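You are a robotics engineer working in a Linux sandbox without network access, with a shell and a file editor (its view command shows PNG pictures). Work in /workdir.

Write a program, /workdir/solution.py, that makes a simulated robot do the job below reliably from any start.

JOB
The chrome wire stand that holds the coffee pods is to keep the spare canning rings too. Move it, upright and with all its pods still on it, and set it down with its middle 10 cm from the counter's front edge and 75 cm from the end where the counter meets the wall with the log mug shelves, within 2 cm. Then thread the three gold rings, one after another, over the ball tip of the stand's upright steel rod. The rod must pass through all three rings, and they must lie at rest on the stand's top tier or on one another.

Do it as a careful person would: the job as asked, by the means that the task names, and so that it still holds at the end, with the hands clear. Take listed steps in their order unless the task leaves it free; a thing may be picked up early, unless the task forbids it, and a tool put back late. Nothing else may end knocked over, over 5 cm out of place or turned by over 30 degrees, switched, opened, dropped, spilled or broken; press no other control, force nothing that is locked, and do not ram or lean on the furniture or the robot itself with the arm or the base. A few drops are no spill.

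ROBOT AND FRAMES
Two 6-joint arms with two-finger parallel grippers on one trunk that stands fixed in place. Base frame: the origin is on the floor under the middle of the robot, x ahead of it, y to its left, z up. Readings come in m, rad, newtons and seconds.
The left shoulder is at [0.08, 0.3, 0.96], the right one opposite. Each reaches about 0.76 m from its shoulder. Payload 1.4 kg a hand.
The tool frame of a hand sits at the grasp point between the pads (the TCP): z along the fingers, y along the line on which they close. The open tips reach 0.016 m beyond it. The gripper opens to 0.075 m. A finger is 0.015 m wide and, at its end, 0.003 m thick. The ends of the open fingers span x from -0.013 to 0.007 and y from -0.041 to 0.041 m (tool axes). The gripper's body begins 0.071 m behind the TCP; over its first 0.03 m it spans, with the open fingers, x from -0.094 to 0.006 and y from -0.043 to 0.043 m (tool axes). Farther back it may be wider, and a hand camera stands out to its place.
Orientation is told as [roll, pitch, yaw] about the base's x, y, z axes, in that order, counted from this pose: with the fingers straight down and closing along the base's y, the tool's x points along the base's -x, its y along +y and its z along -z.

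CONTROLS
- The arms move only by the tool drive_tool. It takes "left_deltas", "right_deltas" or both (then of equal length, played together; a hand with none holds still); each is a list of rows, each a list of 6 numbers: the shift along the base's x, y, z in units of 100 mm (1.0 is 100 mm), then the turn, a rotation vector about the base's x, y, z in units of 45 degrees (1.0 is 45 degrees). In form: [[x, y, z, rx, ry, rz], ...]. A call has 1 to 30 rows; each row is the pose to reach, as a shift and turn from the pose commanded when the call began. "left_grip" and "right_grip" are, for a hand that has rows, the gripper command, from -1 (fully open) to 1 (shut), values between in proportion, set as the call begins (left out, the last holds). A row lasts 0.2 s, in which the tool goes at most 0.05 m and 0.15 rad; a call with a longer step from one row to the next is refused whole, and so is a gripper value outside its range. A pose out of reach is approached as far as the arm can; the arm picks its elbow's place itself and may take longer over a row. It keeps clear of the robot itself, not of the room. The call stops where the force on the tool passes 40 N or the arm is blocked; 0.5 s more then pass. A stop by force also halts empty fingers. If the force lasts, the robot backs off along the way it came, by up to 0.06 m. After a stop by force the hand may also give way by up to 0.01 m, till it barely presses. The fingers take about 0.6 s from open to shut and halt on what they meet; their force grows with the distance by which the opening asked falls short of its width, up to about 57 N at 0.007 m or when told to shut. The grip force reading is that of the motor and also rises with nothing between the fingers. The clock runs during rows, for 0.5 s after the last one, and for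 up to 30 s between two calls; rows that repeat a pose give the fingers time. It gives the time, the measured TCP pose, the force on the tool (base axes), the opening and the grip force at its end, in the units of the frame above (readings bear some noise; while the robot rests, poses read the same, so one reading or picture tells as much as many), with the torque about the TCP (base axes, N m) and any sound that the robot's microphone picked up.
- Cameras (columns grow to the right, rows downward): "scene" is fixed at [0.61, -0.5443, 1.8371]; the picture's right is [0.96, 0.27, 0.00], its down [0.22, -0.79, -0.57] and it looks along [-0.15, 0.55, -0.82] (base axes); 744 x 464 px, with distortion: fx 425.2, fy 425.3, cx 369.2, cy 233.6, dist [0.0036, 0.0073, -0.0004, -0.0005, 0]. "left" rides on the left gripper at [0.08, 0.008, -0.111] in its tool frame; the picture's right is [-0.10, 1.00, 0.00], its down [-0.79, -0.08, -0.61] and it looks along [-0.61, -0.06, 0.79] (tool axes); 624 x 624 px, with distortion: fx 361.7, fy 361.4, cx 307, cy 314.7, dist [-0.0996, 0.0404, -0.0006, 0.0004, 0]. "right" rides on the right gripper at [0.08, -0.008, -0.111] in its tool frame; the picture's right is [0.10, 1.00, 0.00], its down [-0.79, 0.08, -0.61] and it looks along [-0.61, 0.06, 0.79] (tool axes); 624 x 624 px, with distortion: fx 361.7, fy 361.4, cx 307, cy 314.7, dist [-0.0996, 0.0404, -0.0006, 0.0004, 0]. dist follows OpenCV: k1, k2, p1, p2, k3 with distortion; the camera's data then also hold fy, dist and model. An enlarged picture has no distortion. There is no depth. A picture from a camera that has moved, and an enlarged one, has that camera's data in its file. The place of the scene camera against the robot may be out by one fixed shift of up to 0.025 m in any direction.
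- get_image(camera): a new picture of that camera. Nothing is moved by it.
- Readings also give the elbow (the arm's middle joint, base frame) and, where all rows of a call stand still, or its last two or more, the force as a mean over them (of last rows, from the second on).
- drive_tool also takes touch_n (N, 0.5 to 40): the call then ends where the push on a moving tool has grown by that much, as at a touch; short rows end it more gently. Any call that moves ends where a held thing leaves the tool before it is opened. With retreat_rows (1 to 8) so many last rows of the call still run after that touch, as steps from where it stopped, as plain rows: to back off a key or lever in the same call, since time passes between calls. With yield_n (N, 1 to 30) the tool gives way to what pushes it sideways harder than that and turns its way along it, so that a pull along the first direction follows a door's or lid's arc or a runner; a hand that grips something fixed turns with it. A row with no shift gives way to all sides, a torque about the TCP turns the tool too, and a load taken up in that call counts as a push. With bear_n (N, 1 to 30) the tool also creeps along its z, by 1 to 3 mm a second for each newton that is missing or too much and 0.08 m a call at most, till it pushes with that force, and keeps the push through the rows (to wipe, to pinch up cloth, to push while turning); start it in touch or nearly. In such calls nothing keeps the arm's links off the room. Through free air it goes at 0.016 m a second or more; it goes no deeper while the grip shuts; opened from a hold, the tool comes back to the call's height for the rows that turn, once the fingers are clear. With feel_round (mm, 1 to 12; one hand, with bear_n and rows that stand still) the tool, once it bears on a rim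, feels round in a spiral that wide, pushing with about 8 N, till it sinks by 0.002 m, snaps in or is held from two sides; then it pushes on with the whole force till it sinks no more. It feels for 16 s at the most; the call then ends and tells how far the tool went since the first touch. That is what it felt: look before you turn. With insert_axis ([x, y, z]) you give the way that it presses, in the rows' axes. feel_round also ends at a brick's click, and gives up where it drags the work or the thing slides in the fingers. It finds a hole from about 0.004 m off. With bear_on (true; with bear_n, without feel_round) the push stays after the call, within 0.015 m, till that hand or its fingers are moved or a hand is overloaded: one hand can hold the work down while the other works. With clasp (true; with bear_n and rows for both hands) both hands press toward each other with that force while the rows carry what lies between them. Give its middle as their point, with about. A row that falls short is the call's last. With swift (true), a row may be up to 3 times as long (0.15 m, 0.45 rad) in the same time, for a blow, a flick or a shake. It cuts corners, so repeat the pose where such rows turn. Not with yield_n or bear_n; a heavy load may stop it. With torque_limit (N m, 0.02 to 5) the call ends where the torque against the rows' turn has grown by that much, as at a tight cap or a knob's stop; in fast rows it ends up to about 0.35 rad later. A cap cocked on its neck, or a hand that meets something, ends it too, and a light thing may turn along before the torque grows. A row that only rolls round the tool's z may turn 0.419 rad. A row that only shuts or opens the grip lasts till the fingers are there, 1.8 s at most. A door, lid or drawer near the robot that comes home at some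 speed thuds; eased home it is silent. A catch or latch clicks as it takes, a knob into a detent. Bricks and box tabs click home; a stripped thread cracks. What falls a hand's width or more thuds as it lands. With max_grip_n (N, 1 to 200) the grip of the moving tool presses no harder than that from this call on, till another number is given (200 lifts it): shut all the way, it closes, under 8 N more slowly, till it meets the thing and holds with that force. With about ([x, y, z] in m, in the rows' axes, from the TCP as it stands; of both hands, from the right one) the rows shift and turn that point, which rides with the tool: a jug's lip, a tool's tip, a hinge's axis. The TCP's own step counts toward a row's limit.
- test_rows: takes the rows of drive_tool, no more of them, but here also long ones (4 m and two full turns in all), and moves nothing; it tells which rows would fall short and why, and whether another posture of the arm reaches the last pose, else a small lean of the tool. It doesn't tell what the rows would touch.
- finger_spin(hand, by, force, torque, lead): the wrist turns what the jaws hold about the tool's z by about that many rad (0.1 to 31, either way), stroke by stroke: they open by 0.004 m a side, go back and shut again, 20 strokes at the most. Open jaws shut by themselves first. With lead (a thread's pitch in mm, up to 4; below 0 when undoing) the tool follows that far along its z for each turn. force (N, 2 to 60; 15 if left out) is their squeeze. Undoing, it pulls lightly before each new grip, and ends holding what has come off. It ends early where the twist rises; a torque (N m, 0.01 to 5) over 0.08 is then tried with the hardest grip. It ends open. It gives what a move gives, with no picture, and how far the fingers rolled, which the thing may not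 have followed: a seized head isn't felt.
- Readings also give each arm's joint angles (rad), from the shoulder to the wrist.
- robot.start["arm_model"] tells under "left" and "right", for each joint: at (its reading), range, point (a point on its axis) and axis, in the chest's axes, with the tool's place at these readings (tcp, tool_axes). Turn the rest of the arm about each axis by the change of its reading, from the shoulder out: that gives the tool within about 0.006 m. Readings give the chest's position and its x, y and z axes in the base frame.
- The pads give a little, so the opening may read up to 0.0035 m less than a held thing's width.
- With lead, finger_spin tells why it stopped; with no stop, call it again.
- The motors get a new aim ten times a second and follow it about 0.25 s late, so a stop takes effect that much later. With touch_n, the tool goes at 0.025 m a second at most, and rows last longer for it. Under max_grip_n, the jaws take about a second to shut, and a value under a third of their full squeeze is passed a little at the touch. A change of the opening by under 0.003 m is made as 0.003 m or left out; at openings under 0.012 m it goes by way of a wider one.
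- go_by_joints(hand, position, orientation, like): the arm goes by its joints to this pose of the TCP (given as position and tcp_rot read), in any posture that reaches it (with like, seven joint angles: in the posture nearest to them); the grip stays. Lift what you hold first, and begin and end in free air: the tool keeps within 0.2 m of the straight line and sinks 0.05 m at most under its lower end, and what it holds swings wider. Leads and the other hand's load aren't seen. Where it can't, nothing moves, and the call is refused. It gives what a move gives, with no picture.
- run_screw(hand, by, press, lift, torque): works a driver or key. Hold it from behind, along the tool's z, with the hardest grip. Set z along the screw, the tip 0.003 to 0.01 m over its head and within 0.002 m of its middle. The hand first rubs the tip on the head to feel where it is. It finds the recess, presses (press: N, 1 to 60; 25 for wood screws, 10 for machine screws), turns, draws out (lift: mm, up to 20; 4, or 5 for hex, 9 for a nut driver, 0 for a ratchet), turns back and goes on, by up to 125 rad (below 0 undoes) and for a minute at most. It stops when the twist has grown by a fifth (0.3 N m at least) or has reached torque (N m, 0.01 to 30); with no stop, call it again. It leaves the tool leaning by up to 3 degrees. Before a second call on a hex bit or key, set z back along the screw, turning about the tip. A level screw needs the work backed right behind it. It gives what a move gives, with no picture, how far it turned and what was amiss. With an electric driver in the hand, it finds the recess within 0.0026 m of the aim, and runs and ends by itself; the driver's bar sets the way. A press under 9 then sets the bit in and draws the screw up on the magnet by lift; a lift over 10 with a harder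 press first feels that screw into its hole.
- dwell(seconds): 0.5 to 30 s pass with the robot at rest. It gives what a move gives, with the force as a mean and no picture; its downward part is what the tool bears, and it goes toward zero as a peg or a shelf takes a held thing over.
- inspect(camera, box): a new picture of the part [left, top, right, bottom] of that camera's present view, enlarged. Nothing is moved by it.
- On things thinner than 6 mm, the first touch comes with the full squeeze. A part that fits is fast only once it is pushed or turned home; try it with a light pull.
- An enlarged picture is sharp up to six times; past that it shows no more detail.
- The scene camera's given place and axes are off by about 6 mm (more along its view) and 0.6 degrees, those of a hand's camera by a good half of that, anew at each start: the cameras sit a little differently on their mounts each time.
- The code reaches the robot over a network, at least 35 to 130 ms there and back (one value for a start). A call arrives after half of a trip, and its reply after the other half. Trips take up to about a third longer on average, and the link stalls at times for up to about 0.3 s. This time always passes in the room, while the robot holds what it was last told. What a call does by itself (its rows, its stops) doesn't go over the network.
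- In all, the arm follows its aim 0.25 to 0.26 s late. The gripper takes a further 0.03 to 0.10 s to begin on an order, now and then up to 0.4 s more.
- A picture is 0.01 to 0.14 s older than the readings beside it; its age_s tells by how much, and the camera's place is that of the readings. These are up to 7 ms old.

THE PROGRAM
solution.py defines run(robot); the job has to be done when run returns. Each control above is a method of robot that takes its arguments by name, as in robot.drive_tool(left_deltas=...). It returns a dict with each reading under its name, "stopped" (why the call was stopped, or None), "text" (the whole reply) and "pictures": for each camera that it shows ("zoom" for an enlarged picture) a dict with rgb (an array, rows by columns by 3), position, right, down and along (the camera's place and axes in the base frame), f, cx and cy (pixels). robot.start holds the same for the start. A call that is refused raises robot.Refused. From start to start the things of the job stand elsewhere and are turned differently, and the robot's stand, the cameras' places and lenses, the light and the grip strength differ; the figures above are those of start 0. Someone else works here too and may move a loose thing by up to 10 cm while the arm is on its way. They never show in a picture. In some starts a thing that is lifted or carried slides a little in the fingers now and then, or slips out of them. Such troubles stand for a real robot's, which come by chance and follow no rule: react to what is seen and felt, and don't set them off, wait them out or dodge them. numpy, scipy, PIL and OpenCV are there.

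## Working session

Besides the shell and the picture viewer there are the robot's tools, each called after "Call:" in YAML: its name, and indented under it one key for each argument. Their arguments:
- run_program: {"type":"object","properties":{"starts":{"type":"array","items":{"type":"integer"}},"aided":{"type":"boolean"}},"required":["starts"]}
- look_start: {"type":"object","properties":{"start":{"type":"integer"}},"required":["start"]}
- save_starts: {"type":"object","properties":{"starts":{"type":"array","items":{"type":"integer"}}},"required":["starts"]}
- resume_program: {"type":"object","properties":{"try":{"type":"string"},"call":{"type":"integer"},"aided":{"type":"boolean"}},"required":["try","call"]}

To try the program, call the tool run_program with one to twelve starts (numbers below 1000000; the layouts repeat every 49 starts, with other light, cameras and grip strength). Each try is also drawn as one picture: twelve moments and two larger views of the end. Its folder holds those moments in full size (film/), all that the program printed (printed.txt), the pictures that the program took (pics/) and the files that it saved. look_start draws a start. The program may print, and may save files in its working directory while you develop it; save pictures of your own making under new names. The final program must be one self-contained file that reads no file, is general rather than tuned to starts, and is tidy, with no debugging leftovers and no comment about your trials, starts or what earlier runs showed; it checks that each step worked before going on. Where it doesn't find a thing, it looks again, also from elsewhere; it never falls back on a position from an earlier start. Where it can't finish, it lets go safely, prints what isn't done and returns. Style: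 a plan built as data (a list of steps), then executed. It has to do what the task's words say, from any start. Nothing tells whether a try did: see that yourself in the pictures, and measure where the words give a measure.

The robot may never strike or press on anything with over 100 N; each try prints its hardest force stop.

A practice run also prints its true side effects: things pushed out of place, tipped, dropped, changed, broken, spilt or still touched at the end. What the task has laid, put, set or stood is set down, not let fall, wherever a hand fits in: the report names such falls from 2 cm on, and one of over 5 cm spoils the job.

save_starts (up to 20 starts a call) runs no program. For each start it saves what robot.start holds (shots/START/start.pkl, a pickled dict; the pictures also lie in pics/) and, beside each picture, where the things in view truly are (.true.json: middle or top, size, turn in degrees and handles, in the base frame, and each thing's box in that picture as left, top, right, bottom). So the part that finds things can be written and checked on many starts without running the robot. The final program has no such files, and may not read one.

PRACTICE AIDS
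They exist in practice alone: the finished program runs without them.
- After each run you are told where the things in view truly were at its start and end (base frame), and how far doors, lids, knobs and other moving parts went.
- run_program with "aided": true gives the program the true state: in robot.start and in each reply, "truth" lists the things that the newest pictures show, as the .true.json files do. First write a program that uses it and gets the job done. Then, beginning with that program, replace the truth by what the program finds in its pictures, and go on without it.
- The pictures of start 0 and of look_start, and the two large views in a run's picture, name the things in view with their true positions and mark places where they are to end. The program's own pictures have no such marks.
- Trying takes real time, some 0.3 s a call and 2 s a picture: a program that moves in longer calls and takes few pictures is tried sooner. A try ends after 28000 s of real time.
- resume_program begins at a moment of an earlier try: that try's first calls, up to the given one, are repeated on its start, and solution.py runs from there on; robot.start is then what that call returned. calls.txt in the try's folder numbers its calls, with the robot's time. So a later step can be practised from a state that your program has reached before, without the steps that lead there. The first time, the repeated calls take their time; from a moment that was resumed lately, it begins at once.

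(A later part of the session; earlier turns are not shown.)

```bash
cd /workdir; cat dev/src/a_head.py dev/src/b_vision.py
```

```text
"""Move the pod stand to its new place, then thread the three canning rings over its rod.

The scene camera finds the counter's corner and the things on it. Every grasp and every
threading is then aimed with the hand's own camera, by fitting the thing's known outline.
Lengths are in metres; the hand's tilt (from straight down) and yaw are in degrees.
"""
from collections import Counter, namedtuple

import cv2
import numpy as np
from scipy.spatial.transform import Rotation

# The job.
FROM_EDGE, FROM_WALL = 0.10, 0.75
RING_COUNT = 3

# Sizes of the things and of the fixed furniture.
COUNTER_Z = 0.91
COUNTER_SPAN = ((0.40, 0.90), (-0.70, 0.70))   # the x and y within which things are sought
SLAB_THICKNESS, SLAB_CHAMFER, HANDLES_PROUD = 0.035, 0.0075, 0.015
TRIM_DEPTH, TRIM_HEIGHTS = 0.02, (0.005, 0.06)
POD_COUNT, POD_RIM, POD_TOP = 4, 0.0215, 0.052
BASE_RADIUS, BASE_HEIGHT = 0.0742, 0.0075
HOOP_RADIUS, HOOP_HEIGHTS, WIRE_RADIUS = 0.0699, (0.0904, 0.1654), 0.0018
TIER_HEIGHT = HOOP_HEIGHTS[1] + WIRE_RADIUS
ROD_RADIUS, BALL_RADIUS, BALL_HEIGHT = 0.0033, 0.0108, 0.2393
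RING_RADIUS, RING_HOLE, RING_HEIGHT = 0.0368, 0.0292, 0.015
RING_WALL, RING_CHAMFER = 0.0024, 0.0014
CANISTER_RADIUS, CANISTER_HEIGHT, LABEL_HEIGHTS = 0.043, 0.25, (0.03, 0.17)

UP = np.array([0.0, 0.0, 1.0])
ZERO = np.zeros(3)
LEVEL = np.eye(3)


class Trouble(Exception):
    """A step cannot go on."""


def unit(vectors):
    return vectors / (np.linalg.norm(vectors, axis=-1, keepdims=True) + 1e-12)


def turn(rotvec):
    return Rotation.from_rotvec(rotvec).as_matrix()


def rotvec_of(matrix):
    return Rotation.from_matrix(matrix).as_rotvec()


def heading(yaw):
    return np.array([np.cos(np.radians(yaw)), np.sin(np.radians(yaw)), 0.0])


def at_height(point, z):
    return np.array([point[0], point[1], z])


def apart(a, b):
    """Distance as seen from above."""
    return float(np.hypot(a[0] - b[0], a[1] - b[1]))


# ---------------------------------------------------------------------------- pictures

EDGE_NOISE = 100.0

# A thing's foot (or a ring's middle), its axes, and how well its outline matched (0 to 1).
Sighting = namedtuple("Sighting", "place axes score")


def camera_axes(picture):
    return Rotation.from_matrix(np.transpose([picture["right"], picture["down"], picture["along"]])).as_matrix()


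def sample(image, pixels):
    """The image's values at rows and columns of pixels; zero outside it."""
    return cv2.remap(image, np.ascontiguousarray(pixels, np.float32), None, cv2.INTER_LINEAR)


class View:
    """An undistorted picture with its camera, its edges and its golden parts."""

    def __init__(self, picture, eye, axes):
        self.eye, self.axes = eye, axes
        self.f, self.centre = picture["f"], np.array([picture["cx"], picture["cy"]])
        self.size = np.array(picture["rgb"].shape[1::-1])
        self.rgb = cv2.GaussianBlur(picture["rgb"].astype(np.float32), (0, 0), 0.8)
        dx, dy = (cv2.Sobel(self.rgb, -1, *way, scale=1 / 8) for way in ((1, 0), (0, 1)))
        xx, xy, yy = (dx * dx).sum(2), (dx * dy).sum(2), (dy * dy).sum(2)
        self.edges = np.dstack([xx - yy, 2 * xy]) / (xx + yy + EDGE_NOISE)[..., None]
        red, green, blue = cv2.split(self.rgb)
        self.gold = (np.minimum(red, green) - blue) / (red + green + blue + 20)

    def project(self, points):
        local = (points - self.eye) @ self.axes
        return self.centre + self.f * local[..., :2] / np.maximum(local[..., 2:], 0.01)

    def shows(self, pixels):
        return np.all((pixels > 1) & (pixels < self.size - 2), axis=-1)

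    def pixels_per_metre(self, point):
        return self.f / np.linalg.norm(point - self.eye)

    def trace(self, points, tangents):
        """The pixels of an outline, and the directions across it."""
        pixels = self.project(points)
        way = unit(self.project(points + 1e-4 * tangents) - pixels)
        return pixels, np.stack([-way[..., 1], way[..., 0]], -1)

    def support(self, pixels, across, blur=0):
        """How well the picture's edges agree with an outline, point by point (-1 to 1)."""
        field = sample(cv2.GaussianBlur(self.edges, (0, 0), blur) if blur else self.edges, pixels)
        x, y = across[..., 0], across[..., 1]
        return field[..., 0] * (x * x - y * y) + field[..., 1] * 2 * x * y


# An outline is a function of the eye's place in the thing's frame. It gives rows of
# points on the visible contours, each followed by the contour's direction.

def circle(radius, z, count=72):
    angles = np.linspace(0, 2 * np.pi, count, endpoint=False)
    cos, sin = np.cos(angles), np.sin(angles)
    return np.c_[radius * cos, radius * sin, np.full(count, z), -sin, cos, np.zeros(count)]


def line(start, end, count):
    return np.c_[np.linspace(start, end, count), np.tile(unit(np.subtract(end, start)), (count, 1))]


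def tube(core, radius, eye):
    sideways = np.c_[radius * unit(np.cross(core[:, :3] - eye, core[:, 3:])), np.zeros((len(core), 3))]
    return np.vstack([core + sideways, core - sideways])


def facing(rim, eye):
    return (rim[:, :2] * (eye[:2] - rim[:, :2])).sum(1) > 0


def sight_radius(rim, eye, z):
    """How far from the axis the lines of sight to a rim's points pass the height z."""
    share = (z - eye[2]) / (rim[:, 2:3] - eye[2])
    return np.linalg.norm(eye[:2] + share * (rim[:, :2] - eye[:2]), axis=1)


def ball_outline(eye, count):
    to_ball = unit(BALL_HEIGHT * UP - eye)
    sideways = unit(np.cross(to_ball, UP))
    disc = np.array([sideways, np.cross(to_ball, sideways), to_ball])
    return (circle(BALL_RADIUS, 0, count).reshape(-1, 2, 3) @ disc).reshape(-1, 6) + np.r_[BALL_HEIGHT * UP, ZERO]


def rod_outline(eye, lowest):
    return tube(line(lowest * UP, (BALL_HEIGHT - BALL_RADIUS) * UP, 36), ROD_RADIUS, eye)


def tip_outline(eye):
    return np.vstack([ball_outline(eye, 150), rod_outline(eye, TIER_HEIGHT + 2 * RING_HEIGHT)])


def stand_outline(eye):
    hoops = [tube(circle(HOOP_RADIUS, z), WIRE_RADIUS, eye) for z in HOOP_HEIGHTS]
    base = np.vstack([circle(BASE_RADIUS, 0), circle(BASE_RADIUS, BASE_HEIGHT)])
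    return np.vstack([ball_outline(eye, 32), rod_outline(eye, HOOP_HEIGHTS[0]), *hoops, base[facing(base, eye)]])


def ring_outline(eye):
    if eye[2] < 0:
        return ring_outline(eye * [1, 1, -1]) * [1, 1, -1, 1, 1, -1]
    half = RING_HEIGHT / 2
    wall = np.vstack([circle(RING_RADIUS, -half), circle(RING_RADIUS, half - RING_CHAMFER)])
    top = circle(RING_RADIUS - RING_CHAMFER / 2, half - RING_CHAMFER / 3)
    foot = circle(RING_RADIUS - RING_WALL, -half)
    sides = tube(line(-0.7 * half * UP, 0.5 * half * UP, 10), RING_RADIUS, eye)
    return np.vstack([wall[facing(wall, eye)], top[~facing(top, eye)], sides, circle(RING_HOLE, half),
                      foot[sight_radius(foot, eye, half) < RING_HOLE]])


def canister_outline(eye):
    rims = np.vstack([circle(CANISTER_RADIUS, z) for z in (0, *LABEL_HEIGHTS)])
    sides = tube(line(ZERO, LABEL_HEIGHTS[1] * UP, 50), CANISTER_RADIUS, eye)
    return np.vstack([rims[facing(rims, eye)], sides])


def placed(outline, view, place, axes):
    rows = outline((view.eye - place) @ axes)
    return rows[:, :3] @ axes.T + place, rows[:, 3:] @ axes.T


def match(view, outline, place, axes=LEVEL):
    """The share of an outline that the picture bears out."""
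    pixels, across = view.trace(*placed(outline, view, place, axes))
    shown = view.shows(pixels)
    return float(view.support(pixels[None], across[None])[0][shown].sum() / max(shown.sum(), 0.4 * len(shown)))


def fit(view, outline, place, axes, lean, reach):
    """Pull an outline onto the edges within reach, leaning it by about lean at the most."""
    freedom = np.array([0.03, 0.03, 0.03, lean, lean])
    moved = np.zeros(5)
    for width in np.geomspace(max(reach * view.pixels_per_metre(place), 1.5), 1.0, 8).repeat(3):
        points, tangents = placed(outline, view, place, axes)
        pixels, across = view.trace(points, tangents)
        offsets = np.arange(-round(3 * width), round(3 * width) + 1.0)
        strength = view.support(pixels[:, None] + offsets[:, None] * across[:, None], across[:, None])
        pull = np.maximum(strength, 0) ** 2 * np.exp(-0.5 * (offsets / width) ** 2)
        total = pull.sum(1) + 1e-9
        weight = total / (total + 1.0) / (2 * width) ** 2
        ways = [*LEVEL, *(np.cross(axis, points - place) for axis in LEVEL[:2])]
        slopes = np.stack([((view.project(points + 1e-5 * way) - pixels) * across).sum(1) for way in ways], 1)
        slopes *= freedom / 1e-5
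        step = np.linalg.solve(slopes.T * weight @ slopes + np.eye(5),
                               1.5 * slopes.T @ (weight * (pull @ offsets) / total) - moved)
        moved += step
        place, axes = place + (step * freedom)[:3], turn(np.r_[(step * freedom)[3:], 0]) @ axes
    return Sighting(place, axes, match(view, outline, place, axes))


def turned_to(eye, places, rows):
    """Rows made for an eye along +x, for a round thing at each place: turned so as to face the eye."""
    ahead = unit((eye - places) * [1, 1, 0])
    frames = np.stack([ahead, np.cross(UP, ahead), np.broadcast_to(UP, ahead.shape)], 1)
    return rows @ frames


def edge_evidence(view, outline, places, leans, blur):
    """How well the blurred edges agree with the outline at each of many poses."""
    away = view.eye - places.mean(0)
    rows = outline(np.array([np.hypot(away[0], away[1]), 0, away[2]]))[::3]
    points, tangents = (turned_to(view.eye, places, part) @ leans for part in (rows[:, :3], rows[:, 3:]))
    return view.support(*view.trace(points + places[:, None], tangents), blur).mean(1)


def ring_evidence(view, places):
    """How much of the way round each place is golden against its surroundings and its middle (up to 1)."""
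    body, outside = circle(0.034, 0.003, 24)[:, :3], circle(0.05, 0, 24)[:, :3]
    outside[:, 2] = -outside[:, 0] * RING_HEIGHT / 0.1
    body, outside, middle = (sample(view.gold, view.project(turned_to(view.eye, places, part) + places[:, None]))
                             for part in (body, outside, np.zeros((1, 3))))
    contrast = [np.clip((body - other) / 0.07, -1, 1).mean(1) for other in (outside, middle)]
    return 0.7 * contrast[0] + 0.3 * contrast[1]


def looks_like_ring(view, ring):
    """Whether a ring's outline has a golden near wall and isn't edge-on, as which any two lines would pass."""
    eye, wall = (view.eye - ring.place) @ ring.axes, circle(RING_RADIUS, -0.002)
    points = wall[facing(wall, eye), :3] @ ring.axes.T + ring.place
    return abs(unit(eye)[2]) > 0.08 and np.mean(sample(view.gold, view.project(points)[None]) > 0.1) > 0.5


def peaks(places, scores, spacing, count):
    """Indices of the best scores whose places lie apart."""
    found, scores = [], scores.copy()
    while len(found) < count and scores.max() > -np.inf:
        found.append(int(scores.argmax()))
        scores[np.linalg.norm(places - places[found[-1]], axis=1) < spacing] = -np.inf
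    return found


def locate(view, outline, guess, spread, lean=0.0, axes=LEVEL):
    """The best fit of an outline within about spread (along x, y, z) of a guess."""
    draws = np.random.default_rng(0).uniform(-1, 1, (6000, 5))
    places = guess + spread * draws[:, :3]
    leans = turn(np.c_[lean * draws[:, 3:], np.zeros(len(draws))]) @ axes
    reach = max(0.002, 0.04 * np.max(spread))
    scores = edge_evidence(view, outline, places, leans.transpose(0, 2, 1), reach * view.pixels_per_metre(guess))
    fits = [fit(view, outline, places[i], leans[i], lean, 1.3 * reach) for i in peaks(places, scores, 3 * reach, 8)]
    fits = [seen for seen in fits if np.linalg.norm(seen.place - guess) < 2 * np.max(spread) + 0.003
            and (outline is not ring_outline or looks_like_ring(view, seen))]
    return max([Sighting(guess, axes, 0.0), *fits], key=lambda seen: seen.score)


def grid(step, z):
    """Places all over the counter."""
    xs, ys = (np.arange(low, high, step) for low, high in COUNTER_SPAN)
    return np.stack(np.meshgrid(xs, ys, [z]), -1).reshape(-1, 3)


def ring_candidates(view):
    """Places on the counter where the picture may show a ring."""
    places = grid(0.005, COUNTER_Z + RING_HEIGHT / 2)
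    scores = ring_evidence(view, places)
    return [places[i] for i in peaks(places, scores, 0.05, 6) if scores[i] > 0.55]


def count_pods(view, stand):
    """How many green-rimmed lids show on the stand's base."""
    red, green, blue = cv2.split(view.rgb)
    greenish = (green - np.maximum(red, blue) > 0.02 * (red + green + blue + 20)).astype(np.float32)
    lids = np.vstack([circle(radius, POD_TOP, 120)[:, :3] for radius in np.arange(0.03, 0.062, 0.002)])
    rims = (lids[:, None] + circle(POD_RIM, 0, 36)[:, :3]) @ stand.axes.T + stand.place
    scores = sample(greenish, view.project(rims)).mean(1)
    return sum(scores[i] > 0.3 for i in peaks(lids, scores, 2 * POD_RIM, 6))


def step_scores(view, mix, level, starts, ends, inward):
    """How clearly a shade drops past a level across each of many lines (up to 1), going against inward.

    mix weighs the logarithms of red, green and blue into the shade; the level counts from the counter's.
    """
    shade = np.log(view.rgb + 10) @ np.float32(mix)
    patch = view.project(grid(0.02, COUNTER_Z))
    shade -= np.median(sample(shade, patch[view.shows(patch)][None])) + level
    points = np.linspace(starts, ends, 100, axis=1)
    pixels, across = view.trace(points, unit(ends - starts)[:, None])
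    across *= np.sign(((view.project(points + 0.001 * inward) - pixels) * across).sum(2, keepdims=True))
    steps = 0
    for far in (1, 2, 3):
        inside, outside = sample(shade, pixels + far * across), sample(shade, pixels - far * across)
        steps += np.tanh((inside - outside) / 0.3) * np.clip(1 + np.minimum(inside, -outside) / 0.2, 0, 1) / 3
    steps *= np.clip(2 * view.support(pixels, across), 0, 1)
    shown = view.shows(pixels + 3 * across) & view.shows(pixels - 3 * across)
    return (steps * shown).sum(1) / np.maximum(shown.sum(1), 40)


def find_front_edge(view):
    """Two points of the slab's front edge, the one nearer the wall last, or None."""
    x, slant = (part.ravel() for part in np.meshgrid(np.arange(0.33, 0.62, 0.001), np.arange(-0.04, 0.041, 0.002)))
    z = COUNTER_Z - np.where(view.eye[0] > x, SLAB_CHAMFER, SLAB_THICKNESS)
    starts, ends = np.c_[x - slant, np.full_like(x, -0.45), z], np.c_[x + slant, np.full_like(x, 0.45), z]
    scores = step_scores(view, (0, 0, 1), -0.3, starts, ends, LEVEL[0])
    best = scores.argmax()
    return (at_height(starts[best], COUNTER_Z), at_height(ends[best], COUNTER_Z)) if scores[best] > 0.3 else None


def find_wall(view, near, along):
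    """Where the front edge meets the wall, told by both edges of the wooden trim, and how clearly (0 if not)."""
    places, inward = near + np.arange(-0.2, 0.2, 0.001)[:, None] * along, np.cross(UP, along)
    lower, upper = (step_scores(view, (-2, 1, 1), level, places + z * UP, places + z * UP + 0.26 * inward, along)
                    for z, level in zip(TRIM_HEIGHTS, (-0.42, -0.9)))
    scores = (lower + 0.1) * (upper + 0.1)
    best, rival = peaks(places, scores, 0.02, 2)
    return places[best] - TRIM_DEPTH * along, scores[best] * (scores[best] > max(0.06, 1.4 * scores[rival]))


class Camera:
    """Takes enlarged pictures. A hand camera's eye and axes are kept in the tool frame."""

    def __init__(self, robot, name, arm=None):
        self.robot, self.name, self.arm = robot, name, arm
        picture = robot.start["pictures"][name]
        self.f, self.centre = picture["f"], np.array([picture["cx"], picture["cy"]])
        self.size = np.array(picture["rgb"].shape[1::-1])
        self.eye, self.axes = np.array(picture["position"]), camera_axes(picture)
        if arm:
            self.eye, self.axes = arm.axes.T @ (self.eye - arm.tcp), arm.axes.T @ self.axes

    def pose(self):
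        if self.arm is None:
            return self.eye, self.axes
        return self.arm.spot(self.eye).point, self.arm.true_axes @ self.axes

    def look(self, point=None, radius=0.0):
        """A picture of all within radius of a point, or of the whole view."""
        box = np.r_[0, 0, self.size]
        if point is not None:
            eye, axes = self.pose()
            local = (point - eye) @ axes
            scale = self.f / max(local[2], 0.05)
            half = np.clip(scale * radius, self.size.min() / 12, self.size.min() / 2)
            middle = np.clip(self.centre + scale * local[:2], half, self.size - half)
            box = np.r_[middle - half, middle + half]
        reply = self.robot.inspect(camera=self.name, box=[int(value) for value in box])
        return View(reply["pictures"]["zoom"], *self.pose())

    def level(self, sightings, heights):
        """Put the camera's pose right, given upright things and the heights of their places."""
        rows, misses = [np.diag([1 / 0.012, 1 / 0.012, 1 / 0.02])], [ZERO]
        for (place, axes, _), height in zip(sightings, heights):
            x, y, _ = place - self.eye
            rows.append([[y / 0.003, -x / 0.003, 1 / 0.003], [0, 1 / 0.008, 0], [1 / 0.008, 0, 0]])
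            misses.append([(height - place[2]) / 0.003, -axes[0, 2] / 0.008, axes[1, 2] / 0.008])
        about_x, about_y, rise = np.linalg.lstsq(np.vstack(rows), np.concatenate(misses), rcond=None)[0]
        self.eye, self.axes = self.eye + rise * UP, turn([about_x, about_y, 0]) @ self.axes
```

```bash
cd /workdir; cat dev/src/c_arm.py dev/src/d_room.py
```

```text
# ---------------------------------------------------------------------------- arms

FINGERS_DOWN = np.diag([-1.0, 1.0, -1.0])
FULL_GAP = 0.075
JOINT_LAG = np.array([4, 10, 9, 9, 6, 5]) * 1e-3       # rad by which friction holds a joint back
JOINT_STIFFNESS = np.array([80, 80, 80, 10, 10, 10])   # N m / rad
ELBOW, ELBOW_STRAIGHT = 2, 0.24
ELBOW_PACE = 0.06   # the share of its bend by which the elbow can stretch in a row without trailing

# Spheres (x, y, z, radius) in the tool frame that cover the hand, its camera and one finger.
HAND_SPHERES = np.array(
    [[x, y, -0.086, 0.028] for x in (-0.018, -0.07) for y in (-0.026, 0.026)]
    + [[-0.044, 0, -0.125, 0.034], [-0.044, 0, -0.166, 0.036], [-0.095, 0, -0.166, 0.044],
       [-0.044, 0, -0.205, 0.036], [0.08, 0, -0.113, 0.014], [0.035, 0, -0.117, 0.01]])
FINGER_SPHERES = np.array([[-0.003, 0.001, 0.006, 0.009], [-0.009, 0.004, -0.02, 0.014],
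                           [-0.008, 0.011, -0.056, 0.018], [-0.044, 0.011, -0.052, 0.018],
                           [-0.08, 0.011, -0.06, 0.018]])
NO_SPHERES = np.zeros((0, 4))

# Where a point that rides with the hand is to be, how the hand is to lean there,
# and how much further it may tilt up in order to reach.
Spot = namedtuple("Spot", "point tilt yaw leeway", defaults=[50])


def hand_axes(tilt, yaw):
    return Rotation.from_euler("xyz", [0, -tilt, yaw], degrees=True).as_matrix() @ FINGERS_DOWN


def moved(spot, shift):
    return spot._replace(point=spot.point + shift)


class Arm:
    """Kinematics of one arm, and moves that allow for its friction and sag.

    The readings come from the motors; skew and shift tell how the hand truly lies against them.
    """

    def __init__(self, robot, side):
        self.robot, self.side = robot, side
        model = robot.start["arm_model"][side]
        chest = np.array(robot.start["chest position"])
        joints = [i for i, (low, high) in enumerate(model["range"]) if high > low]
        self.model_q = np.array(model["at"])[joints]
        self.limits = np.array(model["range"])[joints].T
        self.limits[0, ELBOW] = ELBOW_STRAIGHT + 0.1
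        self.pivots = np.array(model["point"])[joints] + chest
        self.hinges = unit(np.array(model["axis"])[joints])
        self.model_tcp = np.array(model["tcp"]) + chest
        self.model_axes = Rotation.from_matrix(np.transpose(model["tool_axes"])).as_matrix()
        self.q = self.model_q
        self.read(robot.start)
        self.aim = (self.tcp, self.axes)
        self.load, self.skew, self.shift = 0.0, LEVEL, ZERO
        self.camera = Camera(robot, side, self)

    def read(self, reply):
        self.tcp = np.array(reply[self.side + "_position"])
        roll_pitch_yaw = reply[self.side + "_tcp_rot"]
        self.axes = Rotation.from_euler("xyz", roll_pitch_yaw).as_matrix() @ FINGERS_DOWN
        self.gap = reply[self.side + "_finger_gap"]
        self.q, _ = self.solve(self.tcp, self.axes, self.q)

    @property
    def base(self):
        return self.pivots[0] + self.shift

    @property
    def home(self):
        return Spot(at_height(self.base + [0.2, 0, 0], 0.93), 15, 0)

    @property
    def ready(self):
        return Spot(at_height(self.base + [0.24, 0, 0], 1.02), 25, 0)

    @property
    def true_axes(self):
        return self.axes @ self.skew

    def spot(self, rider=ZERO):
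        """Where the hand is now; rider is the point meant, in the tool frame."""
        axes = self.true_axes
        tilt, yaw = np.degrees(np.arctan2([-axes[2, 0], -axes[0, 1]], [-axes[2, 2], axes[1, 1]]))
        return Spot(self.tcp + self.shift + axes @ rider, tilt, yaw)

    def into_hand(self, thing):
        """A sighting in the tool frame."""
        return thing._replace(place=(thing.place - self.spot().point) @ self.true_axes,
                              axes=self.true_axes.T @ thing.axes)

    def out_of_hand(self, thing):
        return thing._replace(place=self.spot(thing.place).point, axes=self.true_axes @ thing.axes)

    def align(self, seen_up, true_up):
        """Put the skew right, given that a direction which seemed to be seen_up is true_up."""
        self.skew = self.axes.T @ turn(np.cross(seen_up, true_up)) @ self.true_axes

    def bearing(self, point):
        return float(np.degrees(np.arctan2(point[1] - self.base[1], point[0] - self.base[0])))

    def forward(self, q):
        """TCP, tool axes, joint places and Jacobian at the joint angles q."""
        rotation, shift, places, hinges = LEVEL, ZERO, [], []
        steps = turn(self.hinges * (q - self.model_q)[:, None])
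        for pivot, hinge, step in zip(self.pivots, self.hinges, steps):
            places.append(rotation @ pivot + shift)
            hinges.append(rotation @ hinge)
            rotation = rotation @ step
            shift = places[-1] - rotation @ pivot
        tcp = rotation @ self.model_tcp + shift
        jacobian = np.hstack([np.cross(hinges, tcp - places), hinges]).T
        return tcp, rotation @ self.model_axes, np.array(places), jacobian

    def solve(self, tcp, axes, q):
        """Joint angles near q for a pose, and whether the arm reaches it with some room to spare."""
        for _ in range(12):
            now, now_axes, _, jacobian = self.forward(q)
            miss = np.r_[tcp - now, rotvec_of(axes @ now_axes.T)]
            if np.abs(miss).max() < 1e-4:
                return q, bool(np.all(q > self.limits[0] + 0.05) and np.all(q < self.limits[1] - 0.05))
            step = np.linalg.solve(jacobian.T @ jacobian + 1e-7 * np.eye(6), jacobian.T @ miss)
            q = q + step / max(1.0, np.abs(step).max() / 0.5)
            q[ELBOW] = max(q[ELBOW], ELBOW_STRAIGHT + 0.03)
        return q, False

    def reach(self, spot, rider, q):
        """Joint angles for a spot, tilting the hand up just as far as needed, or None."""
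        def tilted(tilt):
            axes = hand_axes(tilt, spot.yaw)
            return self.solve(spot.point - self.shift - axes @ rider, axes @ self.skew.T, q)

        for tilt in np.arange(spot.tilt, min(spot.tilt + spot.leeway, 105) + 0.1, 2.0):
            found, reached = tilted(tilt)
            if reached:
                break
        else:
            return None
        for less in (1, 0.5, 0.25, 0.125) if tilt > spot.tilt else ():
            nearer, reached = tilted(tilt - less)
            if reached:
                tilt, found = tilt - less, nearer
        return found

    def route(self, spots, rider=ZERO, stride=0.03):
        """Joint angles along straight lines from the first spot through the others, or None."""
        path, q = [], self.q
        for a, b in zip(spots, spots[1:]):
            swing = np.hypot(b.tilt - a.tilt, b.yaw - a.yaw)
            count = int(max(np.linalg.norm(b.point - a.point) / stride, swing / (180 * stride))) + 1
            for share in np.arange(1, count + 1) / count:
                q = self.reach(Spot(*(u + share * (v - u) for u, v in zip(a, b))), rider, q)
                if q is None:
                    return None
                path.append(q)
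        return path

    def spheres(self, path, gap, cargo):
        """For each pose of a path, spheres (x, y, z, radius) that cover the forearm, the hand and its cargo."""
        finger = FINGER_SPHERES + [0, gap / 2, 0, 0]
        hand = np.vstack([HAND_SPHERES, finger, finger * [1, -1, 1, 1], cargo])
        cover = []
        for q in path:
            tcp, axes, places, _ = self.forward(q)
            forearm = np.c_[np.linspace(places[2], places[3], 6), np.full(6, 0.045)]
            cover.append(np.vstack([forearm, np.c_[tcp + hand[:, :3] @ (axes @ self.skew).T, hand[:, 3]]]))
        return np.array(cover) + np.r_[self.shift, 0]

    def give(self, q):
        """How far each joint gives way to each newton that hangs from the hand."""
        return self.forward(q)[3][2] / JOINT_STIFFNESS

    def weigh(self, target, rider):
        """The load that would explain by how much the hand hangs under or over a target."""
        sag_per_newton = self.give(self.q) @ self.forward(self.q)[3][2]
        return self.load + 0.7 * (target.point - self.spot(rider).point)[2] / sag_per_newton

    def play(self, aims, **options):
        """Command a list of poses. False if the robot stopped on the way."""
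        for first in range(0, len(aims), 30):
            part = aims[first:first + 30]
            rows = [np.r_[(tcp - self.aim[0]) / 0.1, rotvec_of(axes @ self.aim[1].T) / (np.pi / 4)]
                    for tcp, axes in part]
            reply = self.robot.drive_tool(**{self.side + "_deltas": np.array(rows).tolist()}, **options)
            self.read(reply)
            self.aim = part[-1]
            if reply["stopped"] or "out of reach" in reply["text"]:
                self.aim = (self.tcp, self.axes)
                return False
        return True

    def follow(self, path, load=None, extra=0.0):
        """Drive along a path of joint angles while the load changes over to the one given."""
        load = self.load if load is None else load
        path = [q for a, b in zip([self.q, *path], path)
                for q in np.linspace(a, b, 2 + int(max(a[ELBOW] / b[ELBOW] - 1, 0) / ELBOW_PACE))[1:]]
        aims, before, way = [self.aim], self.q, 0.0
        for q, weight in zip(path, np.linspace(self.load, load, len(path) + 1)[1:]):
            way = np.clip(way + (q - before) / 0.003, -1, 1)
            tcp, axes = self.forward(q + JOINT_LAG * way + weight * self.give(q) + extra)[:2]
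            last_tcp, last_axes = aims[-1]
            shift, swing = tcp - last_tcp, rotvec_of(axes @ last_axes.T)
            count = int(max(np.linalg.norm(shift) / 0.045, np.linalg.norm(swing) / 0.135)) + 1
            aims += [(last_tcp + share * shift, turn(share * swing) @ last_axes)
                     for share in np.arange(1, count + 1) / count]
            before = q
        self.load = load
        return self.play(aims[1:])

    def try_go(self, *spots, rider=ZERO, stride=0.03, within=None, load=None):
        """Move through the spots; with within, correct until that near the last one. False if stopped."""
        path = self.route([self.spot(rider), *spots], rider, stride)
        if path is None:
            raise Trouble(f"the {self.side} hand cannot reach {np.round(spots[-1].point, 2)}")
        if not self.follow(path, load):
            return False
        extra, last_miss = 0.0, 0.0
        for _ in range(2 if within else 0):
            if np.linalg.norm(self.spot(rider).point - spots[-1].point) < within:
                break
            miss = np.clip(path[-1] - self.q, -0.03, 0.03)
            extra = np.where(miss * last_miss < 0, 0.0, extra + 0.4 * miss)
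            last_miss = miss
            if not self.follow(path[-1:], extra=extra):
                return False
        return True

    def go(self, *spots, **options):
        if not self.try_go(*spots, **options):
            raise Trouble(f"the {self.side} arm was stopped on its way")

    def set_gap(self, gap):
        self.play([self.aim] * 3, **{self.side + "_grip": 1 - 2 * gap / FULL_GAP})


# ---------------------------------------------------------------------------- room

# Boxes of fixed furniture: from and to which depth behind the counter's front edge,
# distance from the wall and height over the counter.
FIXTURES = np.array([
    [[-0.2, -1, -1], [1, 0.02, 2]],           # wall and trim
    [[-1, -1, -1], [-0.08, 0.1, 2]],          # curtain
    [[0, -1, 0.36], [1, 0.14, 2]],            # mug shelves
    [[-0.02, 0.09, 0.33], [0.04, 0.15, 2]],   # their post
    [[0.31, 0.18, 0], [1, 0.42, 0.4]],        # coffee machine
])
MARGIN, LEAST_MARGIN = 0.025, 0.004


def outside(excess):
    """Signed distance from a box or can, given by how much a point exceeds each of its extents."""
    return np.linalg.norm(np.maximum(excess, 0), axis=-1) + np.minimum(excess.max(-1), 0)


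def ring_of_spheres(radius, z, size):
    return np.c_[circle(radius, z, 16)[:, :3], np.full(16, size)]


def as_cargo(spheres, held):
    """Spheres that cover a thing, in the tool frame of the hand that holds it."""
    return np.c_[held.place + spheres[:, :3] @ held.axes.T, spheres[:, 3]]


RING_SPHERES = ring_of_spheres(RING_RADIUS - 0.007, 0, 0.008)
STAND_SPHERES = np.vstack([ring_of_spheres(BASE_RADIUS - 0.004, z, 0.005) for z in (0.005, *HOOP_HEIGHTS)])


class Room:
    """What has been seen of the counter and the things on it."""

    def __init__(self):
        self.corner, self.axes, self.corner_score = None, LEVEL, 0.0
        self.stand, self.canister, self.rings = None, None, []
        self.stack = []   # the middles of the threaded rings, from the stand's foot

    def on_counter(self, depth, from_wall):
        return self.corner + self.axes @ [depth, from_wall, 0]

    def measures(self, points):
        """Depth behind the front edge, distance from the wall and height over the counter."""
        return (points - self.corner) @ self.axes

    @property
    def goal(self):
        """Midway between the places that the slab's face and the drawer handles give as the front edge."""
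        return self.on_counter(FROM_EDGE - HANDLES_PROUD / 2, FROM_WALL)

    def clearance(self, spheres, without=None):
        """For each pose, how far its spheres keep from everything but the thing named."""
        points = spheres[..., :3]
        local = self.measures(points)
        gaps = [outside(np.maximum(low - local, local - high)) for low, high in FIXTURES]
        cans = [(self.stand, BASE_RADIUS, TIER_HEIGHT), (self.stand, BALL_RADIUS, BALL_HEIGHT + BALL_RADIUS),
                (self.canister, CANISTER_RADIUS, CANISTER_HEIGHT),
                *((ring, RING_RADIUS, RING_HEIGHT / 2) for ring in self.rings)]
        for thing, radius, height in cans:
            if thing is not None and thing is not without:
                away = points - thing.place
                gaps.append(outside(np.stack([np.hypot(away[..., 0], away[..., 1]) - radius, away[..., 2] - height], -1)))
        return (np.min(gaps, axis=0) - spheres[..., 3]).min(-1)

    def risk(self, arm, spots, gap, without=None, held=None, cover=NO_SPHERES):
        """0 for a way with room to spare, more for a tight one, infinite if it is blocked or out of reach."""
        path = arm.route(spots, held.place if held else ZERO)
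        if path is None:
            return np.inf
        room = self.clearance(arm.spheres(path, gap, as_cargo(cover, held) if held else cover), without)
        if room.min() < min(LEAST_MARGIN, room[0] - 0.003):
            return np.inf
        tight = np.maximum(1 - room / MARGIN, 0) ** 2
        return float(tight.max() + tight.mean())


def safest(options, risk, good_enough=0.05):
    """The option of least risk, the earlier ones being preferred, and its risk; None if all are barred."""
    best, least = None, np.inf
    for number, option in enumerate(options):
        if least < good_enough + 0.01 * number:
            break
        value = risk(option) + 0.01 * number
        if value < least:
            best, least = option, value
    return best, least
```

```bash
cd /workdir; sed -n 1,330p dev/src/e_job.py
```

```text
# ---------------------------------------------------------------------------- grasps

STAND_GRIP_HEIGHT, STAND_LIFT, STAND_WEIGHT = 0.203, 0.030, 4.8
RING_GAP, RING_TILT, RING_LIFT = 0.04, 45, 0.032
OVER_BALL = BALL_HEIGHT + BALL_RADIUS + 0.034
STAND_MATCH, TIP_MATCH, RING_MATCH, HELD_MATCH = 0.32, 0.36, 0.42, 0.3

StandGrasp = namedtuple("StandGrasp", "arm tilt yaw")
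RingGrasp = namedtuple("RingGrasp", "arm side yaw")   # side: +1 pinches the ring's left wall, -1 its right one


def at_rod(stand, grasp, back):
    """The level hand, this far short of the rod under the ball. From afar it looks down on the stand."""
    grip = stand.place + STAND_GRIP_HEIGHT * stand.axes[:, 2] - back * heading(grasp.yaw)
    return Spot(grip, 45, grasp.yaw) if back > 0.15 else Spot(grip, grasp.tilt, grasp.yaw, 2)


def at_wall_of(ring, grasp, above):
    """The hand this far above the pinch on a ring's wall, where the fingertips all but touch the counter."""
    shift = grasp.side * 0.0335 * heading(grasp.yaw + 90) - 0.008 * heading(grasp.yaw) + (0.0065 + above) * UP
    return Spot(ring.place + shift, RING_TILT, grasp.yaw, 4 + 100 * above)


def way_to_ring(ring, grasp):
    hover = at_wall_of(ring, grasp, 0.04)
    gate = Spot(hover.point + 0.05 * UP - 0.12 * heading(grasp.yaw), 35, grasp.yaw)
    return [grasp.arm.ready, gate, hover]


def in_hand_at(spot, thing):
    """How a thing would lie in a hand that takes it at a spot."""
    axes = hand_axes(spot.tilt, spot.yaw)
    return thing._replace(place=(thing.place - spot.point) @ axes, axes=axes.T @ thing.axes)


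def lean_of(thing):
    return float(np.degrees(np.arccos(min(thing.axes[2, 2], 1.0))))


def upright(place):
    return Sighting(place, LEVEL, 1.0)


def rested(thing, eye, z, middle):
    """A thing seen from afar, slid along the line of sight to the height z if it seems to stand flat there."""
    if lean_of(thing) > 4 or abs(thing.place[2] - z) > 0.012:
        return thing
    sight = thing.place + middle * UP - eye
    return thing._replace(place=thing.place + sight * (z - thing.place[2]) / sight[2], axes=LEVEL)


# ---------------------------------------------------------------------------- job

class Job:
    """The actions of the plan and their checks."""

    def __init__(self, robot):
        self.left, self.right = self.arms = Arm(robot, "left"), Arm(robot, "right")
        self.scene = Camera(robot, "scene")
        self.room = Room()
        self.drawn_back = self.levelled = self.lined_up = self.surveyed = self.stack_seen = False
        self.held = {}   # arm: the thing in its hand, in the tool frame
        self.pods = []   # how many showed on the stand at each look

    # Finding things.

    def search(self, find):
        """Let find use the scene camera, then the hands' cameras from several places, until it succeeds."""
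        if find(self.scene):
            return True
        for arm in self.arms:
            inward = -np.sign(arm.base[1])
            lookouts = [Spot(at_height(arm.base + 0.25 * heading(swing), 1.12), 20, swing) for swing in (35 * inward, 0)]
            arm.go(arm.ready)
            found = any(arm.try_go(spot) and (find(self.scene) or find(arm.camera)) for spot in lookouts)
            arm.go(arm.ready, arm.home)
            if found:
                return True
        return False

    def see_stand(self, camera):
        """The stand as a camera sees it: near its last place, or else anywhere along the counter."""
        areas = [(np.array([0.65, y, COUNTER_Z]), 0.2) for y in (0.45, 0.15, -0.15, -0.45)]
        lean = 0.06 if camera.arm else 0.02
        if self.room.stand:
            areas.insert(0, (self.room.stand.place, 0.05))
        for middle, spread in areas:
            view = camera.look(middle + 0.125 * UP, spread + 0.1)
            seen = locate(view, stand_outline, middle, np.array([spread, spread, 0.02]), lean)
            if seen.score < STAND_MATCH:
                seen = locate(view, stand_outline, middle, np.array([spread, spread, 0.02]), 0.2)
            if seen.score > 0.8 * STAND_MATCH and spread > 0.1:
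                view = camera.look(seen.place + 0.125 * UP, 0.15)
                seen = locate(view, stand_outline, seen.place, np.full(3, 0.015), 0.03, seen.axes)
            if seen.score > STAND_MATCH:
                return seen, view
        return None, None

    def see_rings(self, camera, whole):
        found = []
        for place in ring_candidates(whole):
            view = camera.look(place, 0.07)
            seen = locate(view, ring_outline, place, np.array([0.025, 0.025, 0.025]), 0.06 if camera.arm else 0.02)
            golden = ring_evidence(view, seen.place[None])[0]
            if seen.score > RING_MATCH and golden > 0.6 and all(apart(seen.place, o.place) > 0.04 for o in found):
                found.append(seen)
            if len(found) == RING_COUNT:
                break
        return found

    def find_stand(self):
        def find(camera):
            seen, view = self.see_stand(camera)
            if seen:
                self.room.stand = rested(seen, view.eye, COUNTER_Z, 0.125)
                self.pods.append(count_pods(view, seen))
            return seen is not None

        if not self.search(find):
            raise Trouble("the stand is nowhere to be seen")
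        return self.room.stand

    def survey(self):
        """Look anew where the stand, the canister and the loose rings are."""
        room = self.room
        room.rings = []

        def find(camera):
            whole = camera.look()
            if camera is self.scene:
                seen = locate(whole, canister_outline, np.array([0.7, 0.05, COUNTER_Z]), np.array([0.2, 0.25, 0.005]))
                room.canister = seen if seen.score > 0.45 else room.canister
            for seen in self.see_rings(camera, whole):
                ring = rested(seen, whole.eye, COUNTER_Z + RING_HEIGHT / 2, 0)
                if all(apart(ring.place, other.place) > 0.05 for other in room.rings):
                    room.rings.append(ring)
            return len(room.rings) + len(room.stack) >= RING_COUNT

        self.find_stand()
        self.search(find)
        del room.stack[max(RING_COUNT - len(room.rings), 0):]
        self.surveyed = True

    def level_scene_camera(self):
        """Tell the counter's plane by the seeming sizes of the things on it."""
        stand, _ = self.see_stand(self.scene)
        things = [(ring, COUNTER_Z + RING_HEIGHT / 2) for ring in self.see_rings(self.scene, self.scene.look())]
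        things += [(stand, COUNTER_Z)] * (2 if stand else 0)
        if not things:
            raise Trouble("the scene camera shows neither the stand nor a ring")
        self.scene.level(*zip(*things))
        self.room.stand, self.levelled = stand, True

    def see_corner(self, camera):
        """Measure where the front edge meets the wall, and keep the clearest measurement."""
        edge = find_front_edge(self.scene.look()) or find_front_edge(camera.look())
        if edge is None:
            return False
        along = unit(edge[0] - edge[1])
        near = edge[1] - 0.1 * along
        corner, score = find_wall(camera.look(near + 0.13 * np.cross(UP, along), 0.2), near, along)
        if score > self.room.corner_score:
            self.room.corner, self.room.corner_score = corner, score
            self.room.axes = np.c_[np.cross(UP, along), along, UP]
        return self.room.corner is not None

    def find_corner(self):
        self.search(self.see_corner)

    def sight(self, arm, outline, thing, size, spread, least, lean=0.06):
        """A thing at rest as a hand sees it. Its known height and lean tell how the hand truly lies."""
        middle = thing.place + (0.125 * UP if outline is stand_outline else ZERO)
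        view = arm.camera.look(middle, size + spread)
        seen = locate(view, outline, thing.place, np.array([spread, spread, min(spread, 0.02)]), lean, thing.axes)
        if seen.score < least or outline is ring_outline and ring_evidence(view, seen.place[None])[0] < 0.55:
            raise Trouble(f"the {arm.side} hand does not see the thing where it was")
        if np.linalg.norm(np.cross(seen.axes[:, 2], thing.axes[:, 2])) > 0.14 or abs(seen.place - thing.place)[2] > 0.035:
            raise Trouble(f"the thing before the {arm.side} hand does not lie as it did")
        seen_in_hand = arm.into_hand(seen)
        arm.align(seen.axes[:, 2], thing.axes[:, 2])
        arm.shift = arm.shift + (thing.place - arm.out_of_hand(seen_in_hand).place) * UP
        return thing._replace(place=arm.out_of_hand(seen_in_hand).place, score=seen.score)

    def orient(self, arm, size, spread, lean=0.06):
        """Let a hand tell from the stand how it lies against the room."""
        stand = self.room.stand
        arm.shift = arm.shift + stand.place - self.sight(arm, stand_outline, stand, size, spread, STAND_MATCH, lean).place

    def orient_by_ball(self, arm):
        """The same from close over the stand. The ball mirrors its surroundings, so only its direction counts."""
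        foot = self.room.stand.place
        view = arm.camera.look(foot + (BALL_HEIGHT - 0.015) * UP, 0.05)
        seen = locate(view, tip_outline, foot, np.full(3, 0.018))
        expected, found = (place + BALL_HEIGHT * UP - view.eye for place in (foot, seen.place))
        miss = expected - unit(found) * np.linalg.norm(expected)
        if seen.score < TIP_MATCH or np.linalg.norm(miss) > 0.02:
            raise Trouble("the ball is not where it was")
        arm.shift = arm.shift + miss

    def line_up(self):
        """Bring the arms into line with the scene camera, by a hand's look at the stand."""
        stand = self.find_stand()
        arm = min(self.arms, key=lambda arm: apart(arm.base, stand.place))
        arm.go(arm.ready, at_rod(stand, StandGrasp(arm, 45, arm.bearing(stand.place) + 15), 0.22))
        by_hand = self.sight(arm, stand_outline, stand, 0.13, 0.08, STAND_MATCH)
        by_scene, view = self.see_stand(self.scene)
        self.room.stand = rested(by_scene, view.eye, COUNTER_Z, 0.125) if by_scene else stand
        if apart(self.room.stand.place, by_hand.place) > 0.06:
            raise Trouble("the cameras disagree on where the stand is")
        self.left.shift = self.right.shift = arm.shift + self.room.stand.place - by_hand.place
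        self.lined_up = True
        self.withdraw(arm)

    # Getting out of the way.

    def draw_back(self):
        for arm in self.arms:
            now = arm.spot()
            arm.go(now._replace(point=np.array([min(now.point[0], 0.35), now.point[1], 0.97])), arm.home)
        self.drawn_back = self.hands_clear()

    def hands_clear(self):
        return all(np.linalg.norm(arm.spot().point - arm.home.point) < 0.04 for arm in self.arms)

    def withdraw(self, arm):
        """Take an empty hand home, backwards or over whatever is in the way."""
        now = arm.spot()
        if np.linalg.norm(now.point - arm.home.point) < 0.04:
            return
        back = -np.clip(apart(now.point, arm.base) - 0.3, 0, 0.14) * heading(now.yaw)
        ways = [[moved(now, rise * UP), moved(now, rise * UP + back), arm.ready, arm.home] for rise in (0, 0.03, 0.1, 0.2)
                if now.point[2] + rise > COUNTER_Z + 0.04]
        way = safest(ways, lambda way: self.room.risk(arm, [now, *way], arm.gap))[0] if self.room.corner is not None else None
        arm.go(*(way or ways[0]), load=0)

    def let_go(self):
        """Set down whatever a hand still holds, and take both hands home."""
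        for arm in self.arms:
            outline, held = self.held.pop(arm, (None, None))
            if held is None or arm.gap < 0.002:
                arm.load = 0.0
            elif outline is stand_outline:
                self.lower_stand(arm, held, at_height(arm.spot(held.place).point, COUNTER_Z))
                arm.set_gap(FULL_GAP)
            else:
                self.put_ring_aside(arm, held)
            self.withdraw(arm)

    # Moving the stand.

    def way_with_stand(self, grasp, held, start, target):
        """The safest way for the stand's foot, just over the counter, and its risk."""
        room, arm = self.room, grasp.arm
        (depth, here), (_, there) = room.measures(start)[:2], room.measures(target)[:2]
        lead = np.clip(there - here, -0.2, 0.2) / 2

        def way(lane, first):
            places = [room.on_counter(lane, here + first), room.on_counter(lane, there - lead), target]
            return [Spot(at_height(place, COUNTER_Z + STAND_LIFT), grasp.tilt, arm.bearing(place) + 5, 3) for place in places]

        lifted = Spot(at_height(start, COUNTER_Z + STAND_LIFT), grasp.tilt, grasp.yaw, 3)
        ways = [way(lane, first) for lane in (0.085, 0.06, 0.13) for first in (lead, lead / 3)]
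        return safest(ways, lambda way: room.risk(arm, [lifted, *way], 0.008, room.stand, held, STAND_SPHERES), 0.6)

    def plan_stand(self):
        """A grasp and where it takes the stand: to the goal, or within the other arm's reach of it."""
        room, stand = self.room, self.room.stand
        arms = sorted(self.arms, key=lambda arm: apart(arm.base, stand.place))
        grasps = [StandGrasp(arm, tilt, arm.bearing(stand.place) + swing)
                  for arm in arms for tilt in (85, 91) for swing in (10, 20, 0, 30, -10)]
        halfway = [room.on_counter(depth, FROM_WALL - short) for short in (0.1, 0.15, 0.2, 0.25) for depth in (0.09, 0.15)]
        for target in [room.goal, *(place for place in halfway if self.is_free(place, BASE_RADIUS))]:
            def risk(grasp):
                way = [grasp.arm.ready, *(at_rod(stand, grasp, back) for back in (0.2, 0.12, 0))]
                value = room.risk(grasp.arm, way, FULL_GAP, stand)
                if value < np.inf:
                    value += self.way_with_stand(grasp, in_hand_at(way[-1], stand), stand.place, target)[1]
                return value

            grasp, _ = safest(grasps, risk, 0.7)
            if grasp:
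                return grasp, target
        raise Trouble("there is no clear way for the stand")

    def take_stand(self, grasp):
        """Close in on the rod, looking at each stage, and shut the fingers on it."""
        arm, room = grasp.arm, self.room
        arm.set_gap(FULL_GAP)
        arm.go(arm.ready, at_rod(room.stand, grasp, 0.2))
        for back in (0.12, 0.06, 0, 0, 0):
            before = room.stand
            room.stand = self.sight(arm, stand_outline, before, 0.13, 0.03, STAND_MATCH)
            if apart(room.stand.place, before.place) > 0.03:
                raise Trouble("the stand has been moved")
            spot = at_rod(room.stand, grasp, back)
            if np.linalg.norm(spot.point - arm.spot().point) < 0.004:
                break
            arm.go(spot, stride=0.03 if back else 0.015, within=0.01 if back else 0.003)
        held = arm.into_hand(room.stand)
        arm.set_gap(0)
        if not 0.004 < arm.gap < 0.012:
            arm.set_gap(FULL_GAP)
            raise Trouble("the fingers did not close on the rod")
        held = held._replace(place=held.place - [0, (held.place + STAND_GRIP_HEIGHT * held.axes[:, 2])[1], 0])
        self.held[arm] = (stand_outline, held)
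        return held

    def see_held_stand(self, arm):
        """Check that the stand still hangs in the hand, and tell how. The hand's skew takes up its lean."""
        held = self.held[arm][1]
        if arm.gap < 0.004:
            raise Trouble("the stand has slipped out of the fingers")
        guess = arm.out_of_hand(held)
        for camera in (self.scene, arm.camera):
            view = camera.look(guess.place + 0.125 * UP, 0.17)
            for lean in (0.04, 0.2):
                seen = locate(view, stand_outline, guess.place, np.full(3, 0.02 + 0.1 * lean), lean, guess.axes)
                if seen.score > STAND_MATCH:
                    arm.align(guess.axes[:, 2], seen.axes[:, 2])
                    self.held[arm] = (stand_outline, arm.into_hand(seen))
                    return self.held[arm][1]
        raise Trouble("the stand is not to be seen in the hand")

    def lower_stand(self, arm, held, place):
        """Bring the stand's foot to the counter, then let the counter take its weight."""
        now = arm.spot(held.place)
        arm.try_go(now._replace(point=place + 0.003 * UP), rider=held.place, stride=0.006)
        arm.try_go(now._replace(point=place - 0.005 * UP), rider=held.place, stride=0.0015, load=0)
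        arm.load = 0.0
```

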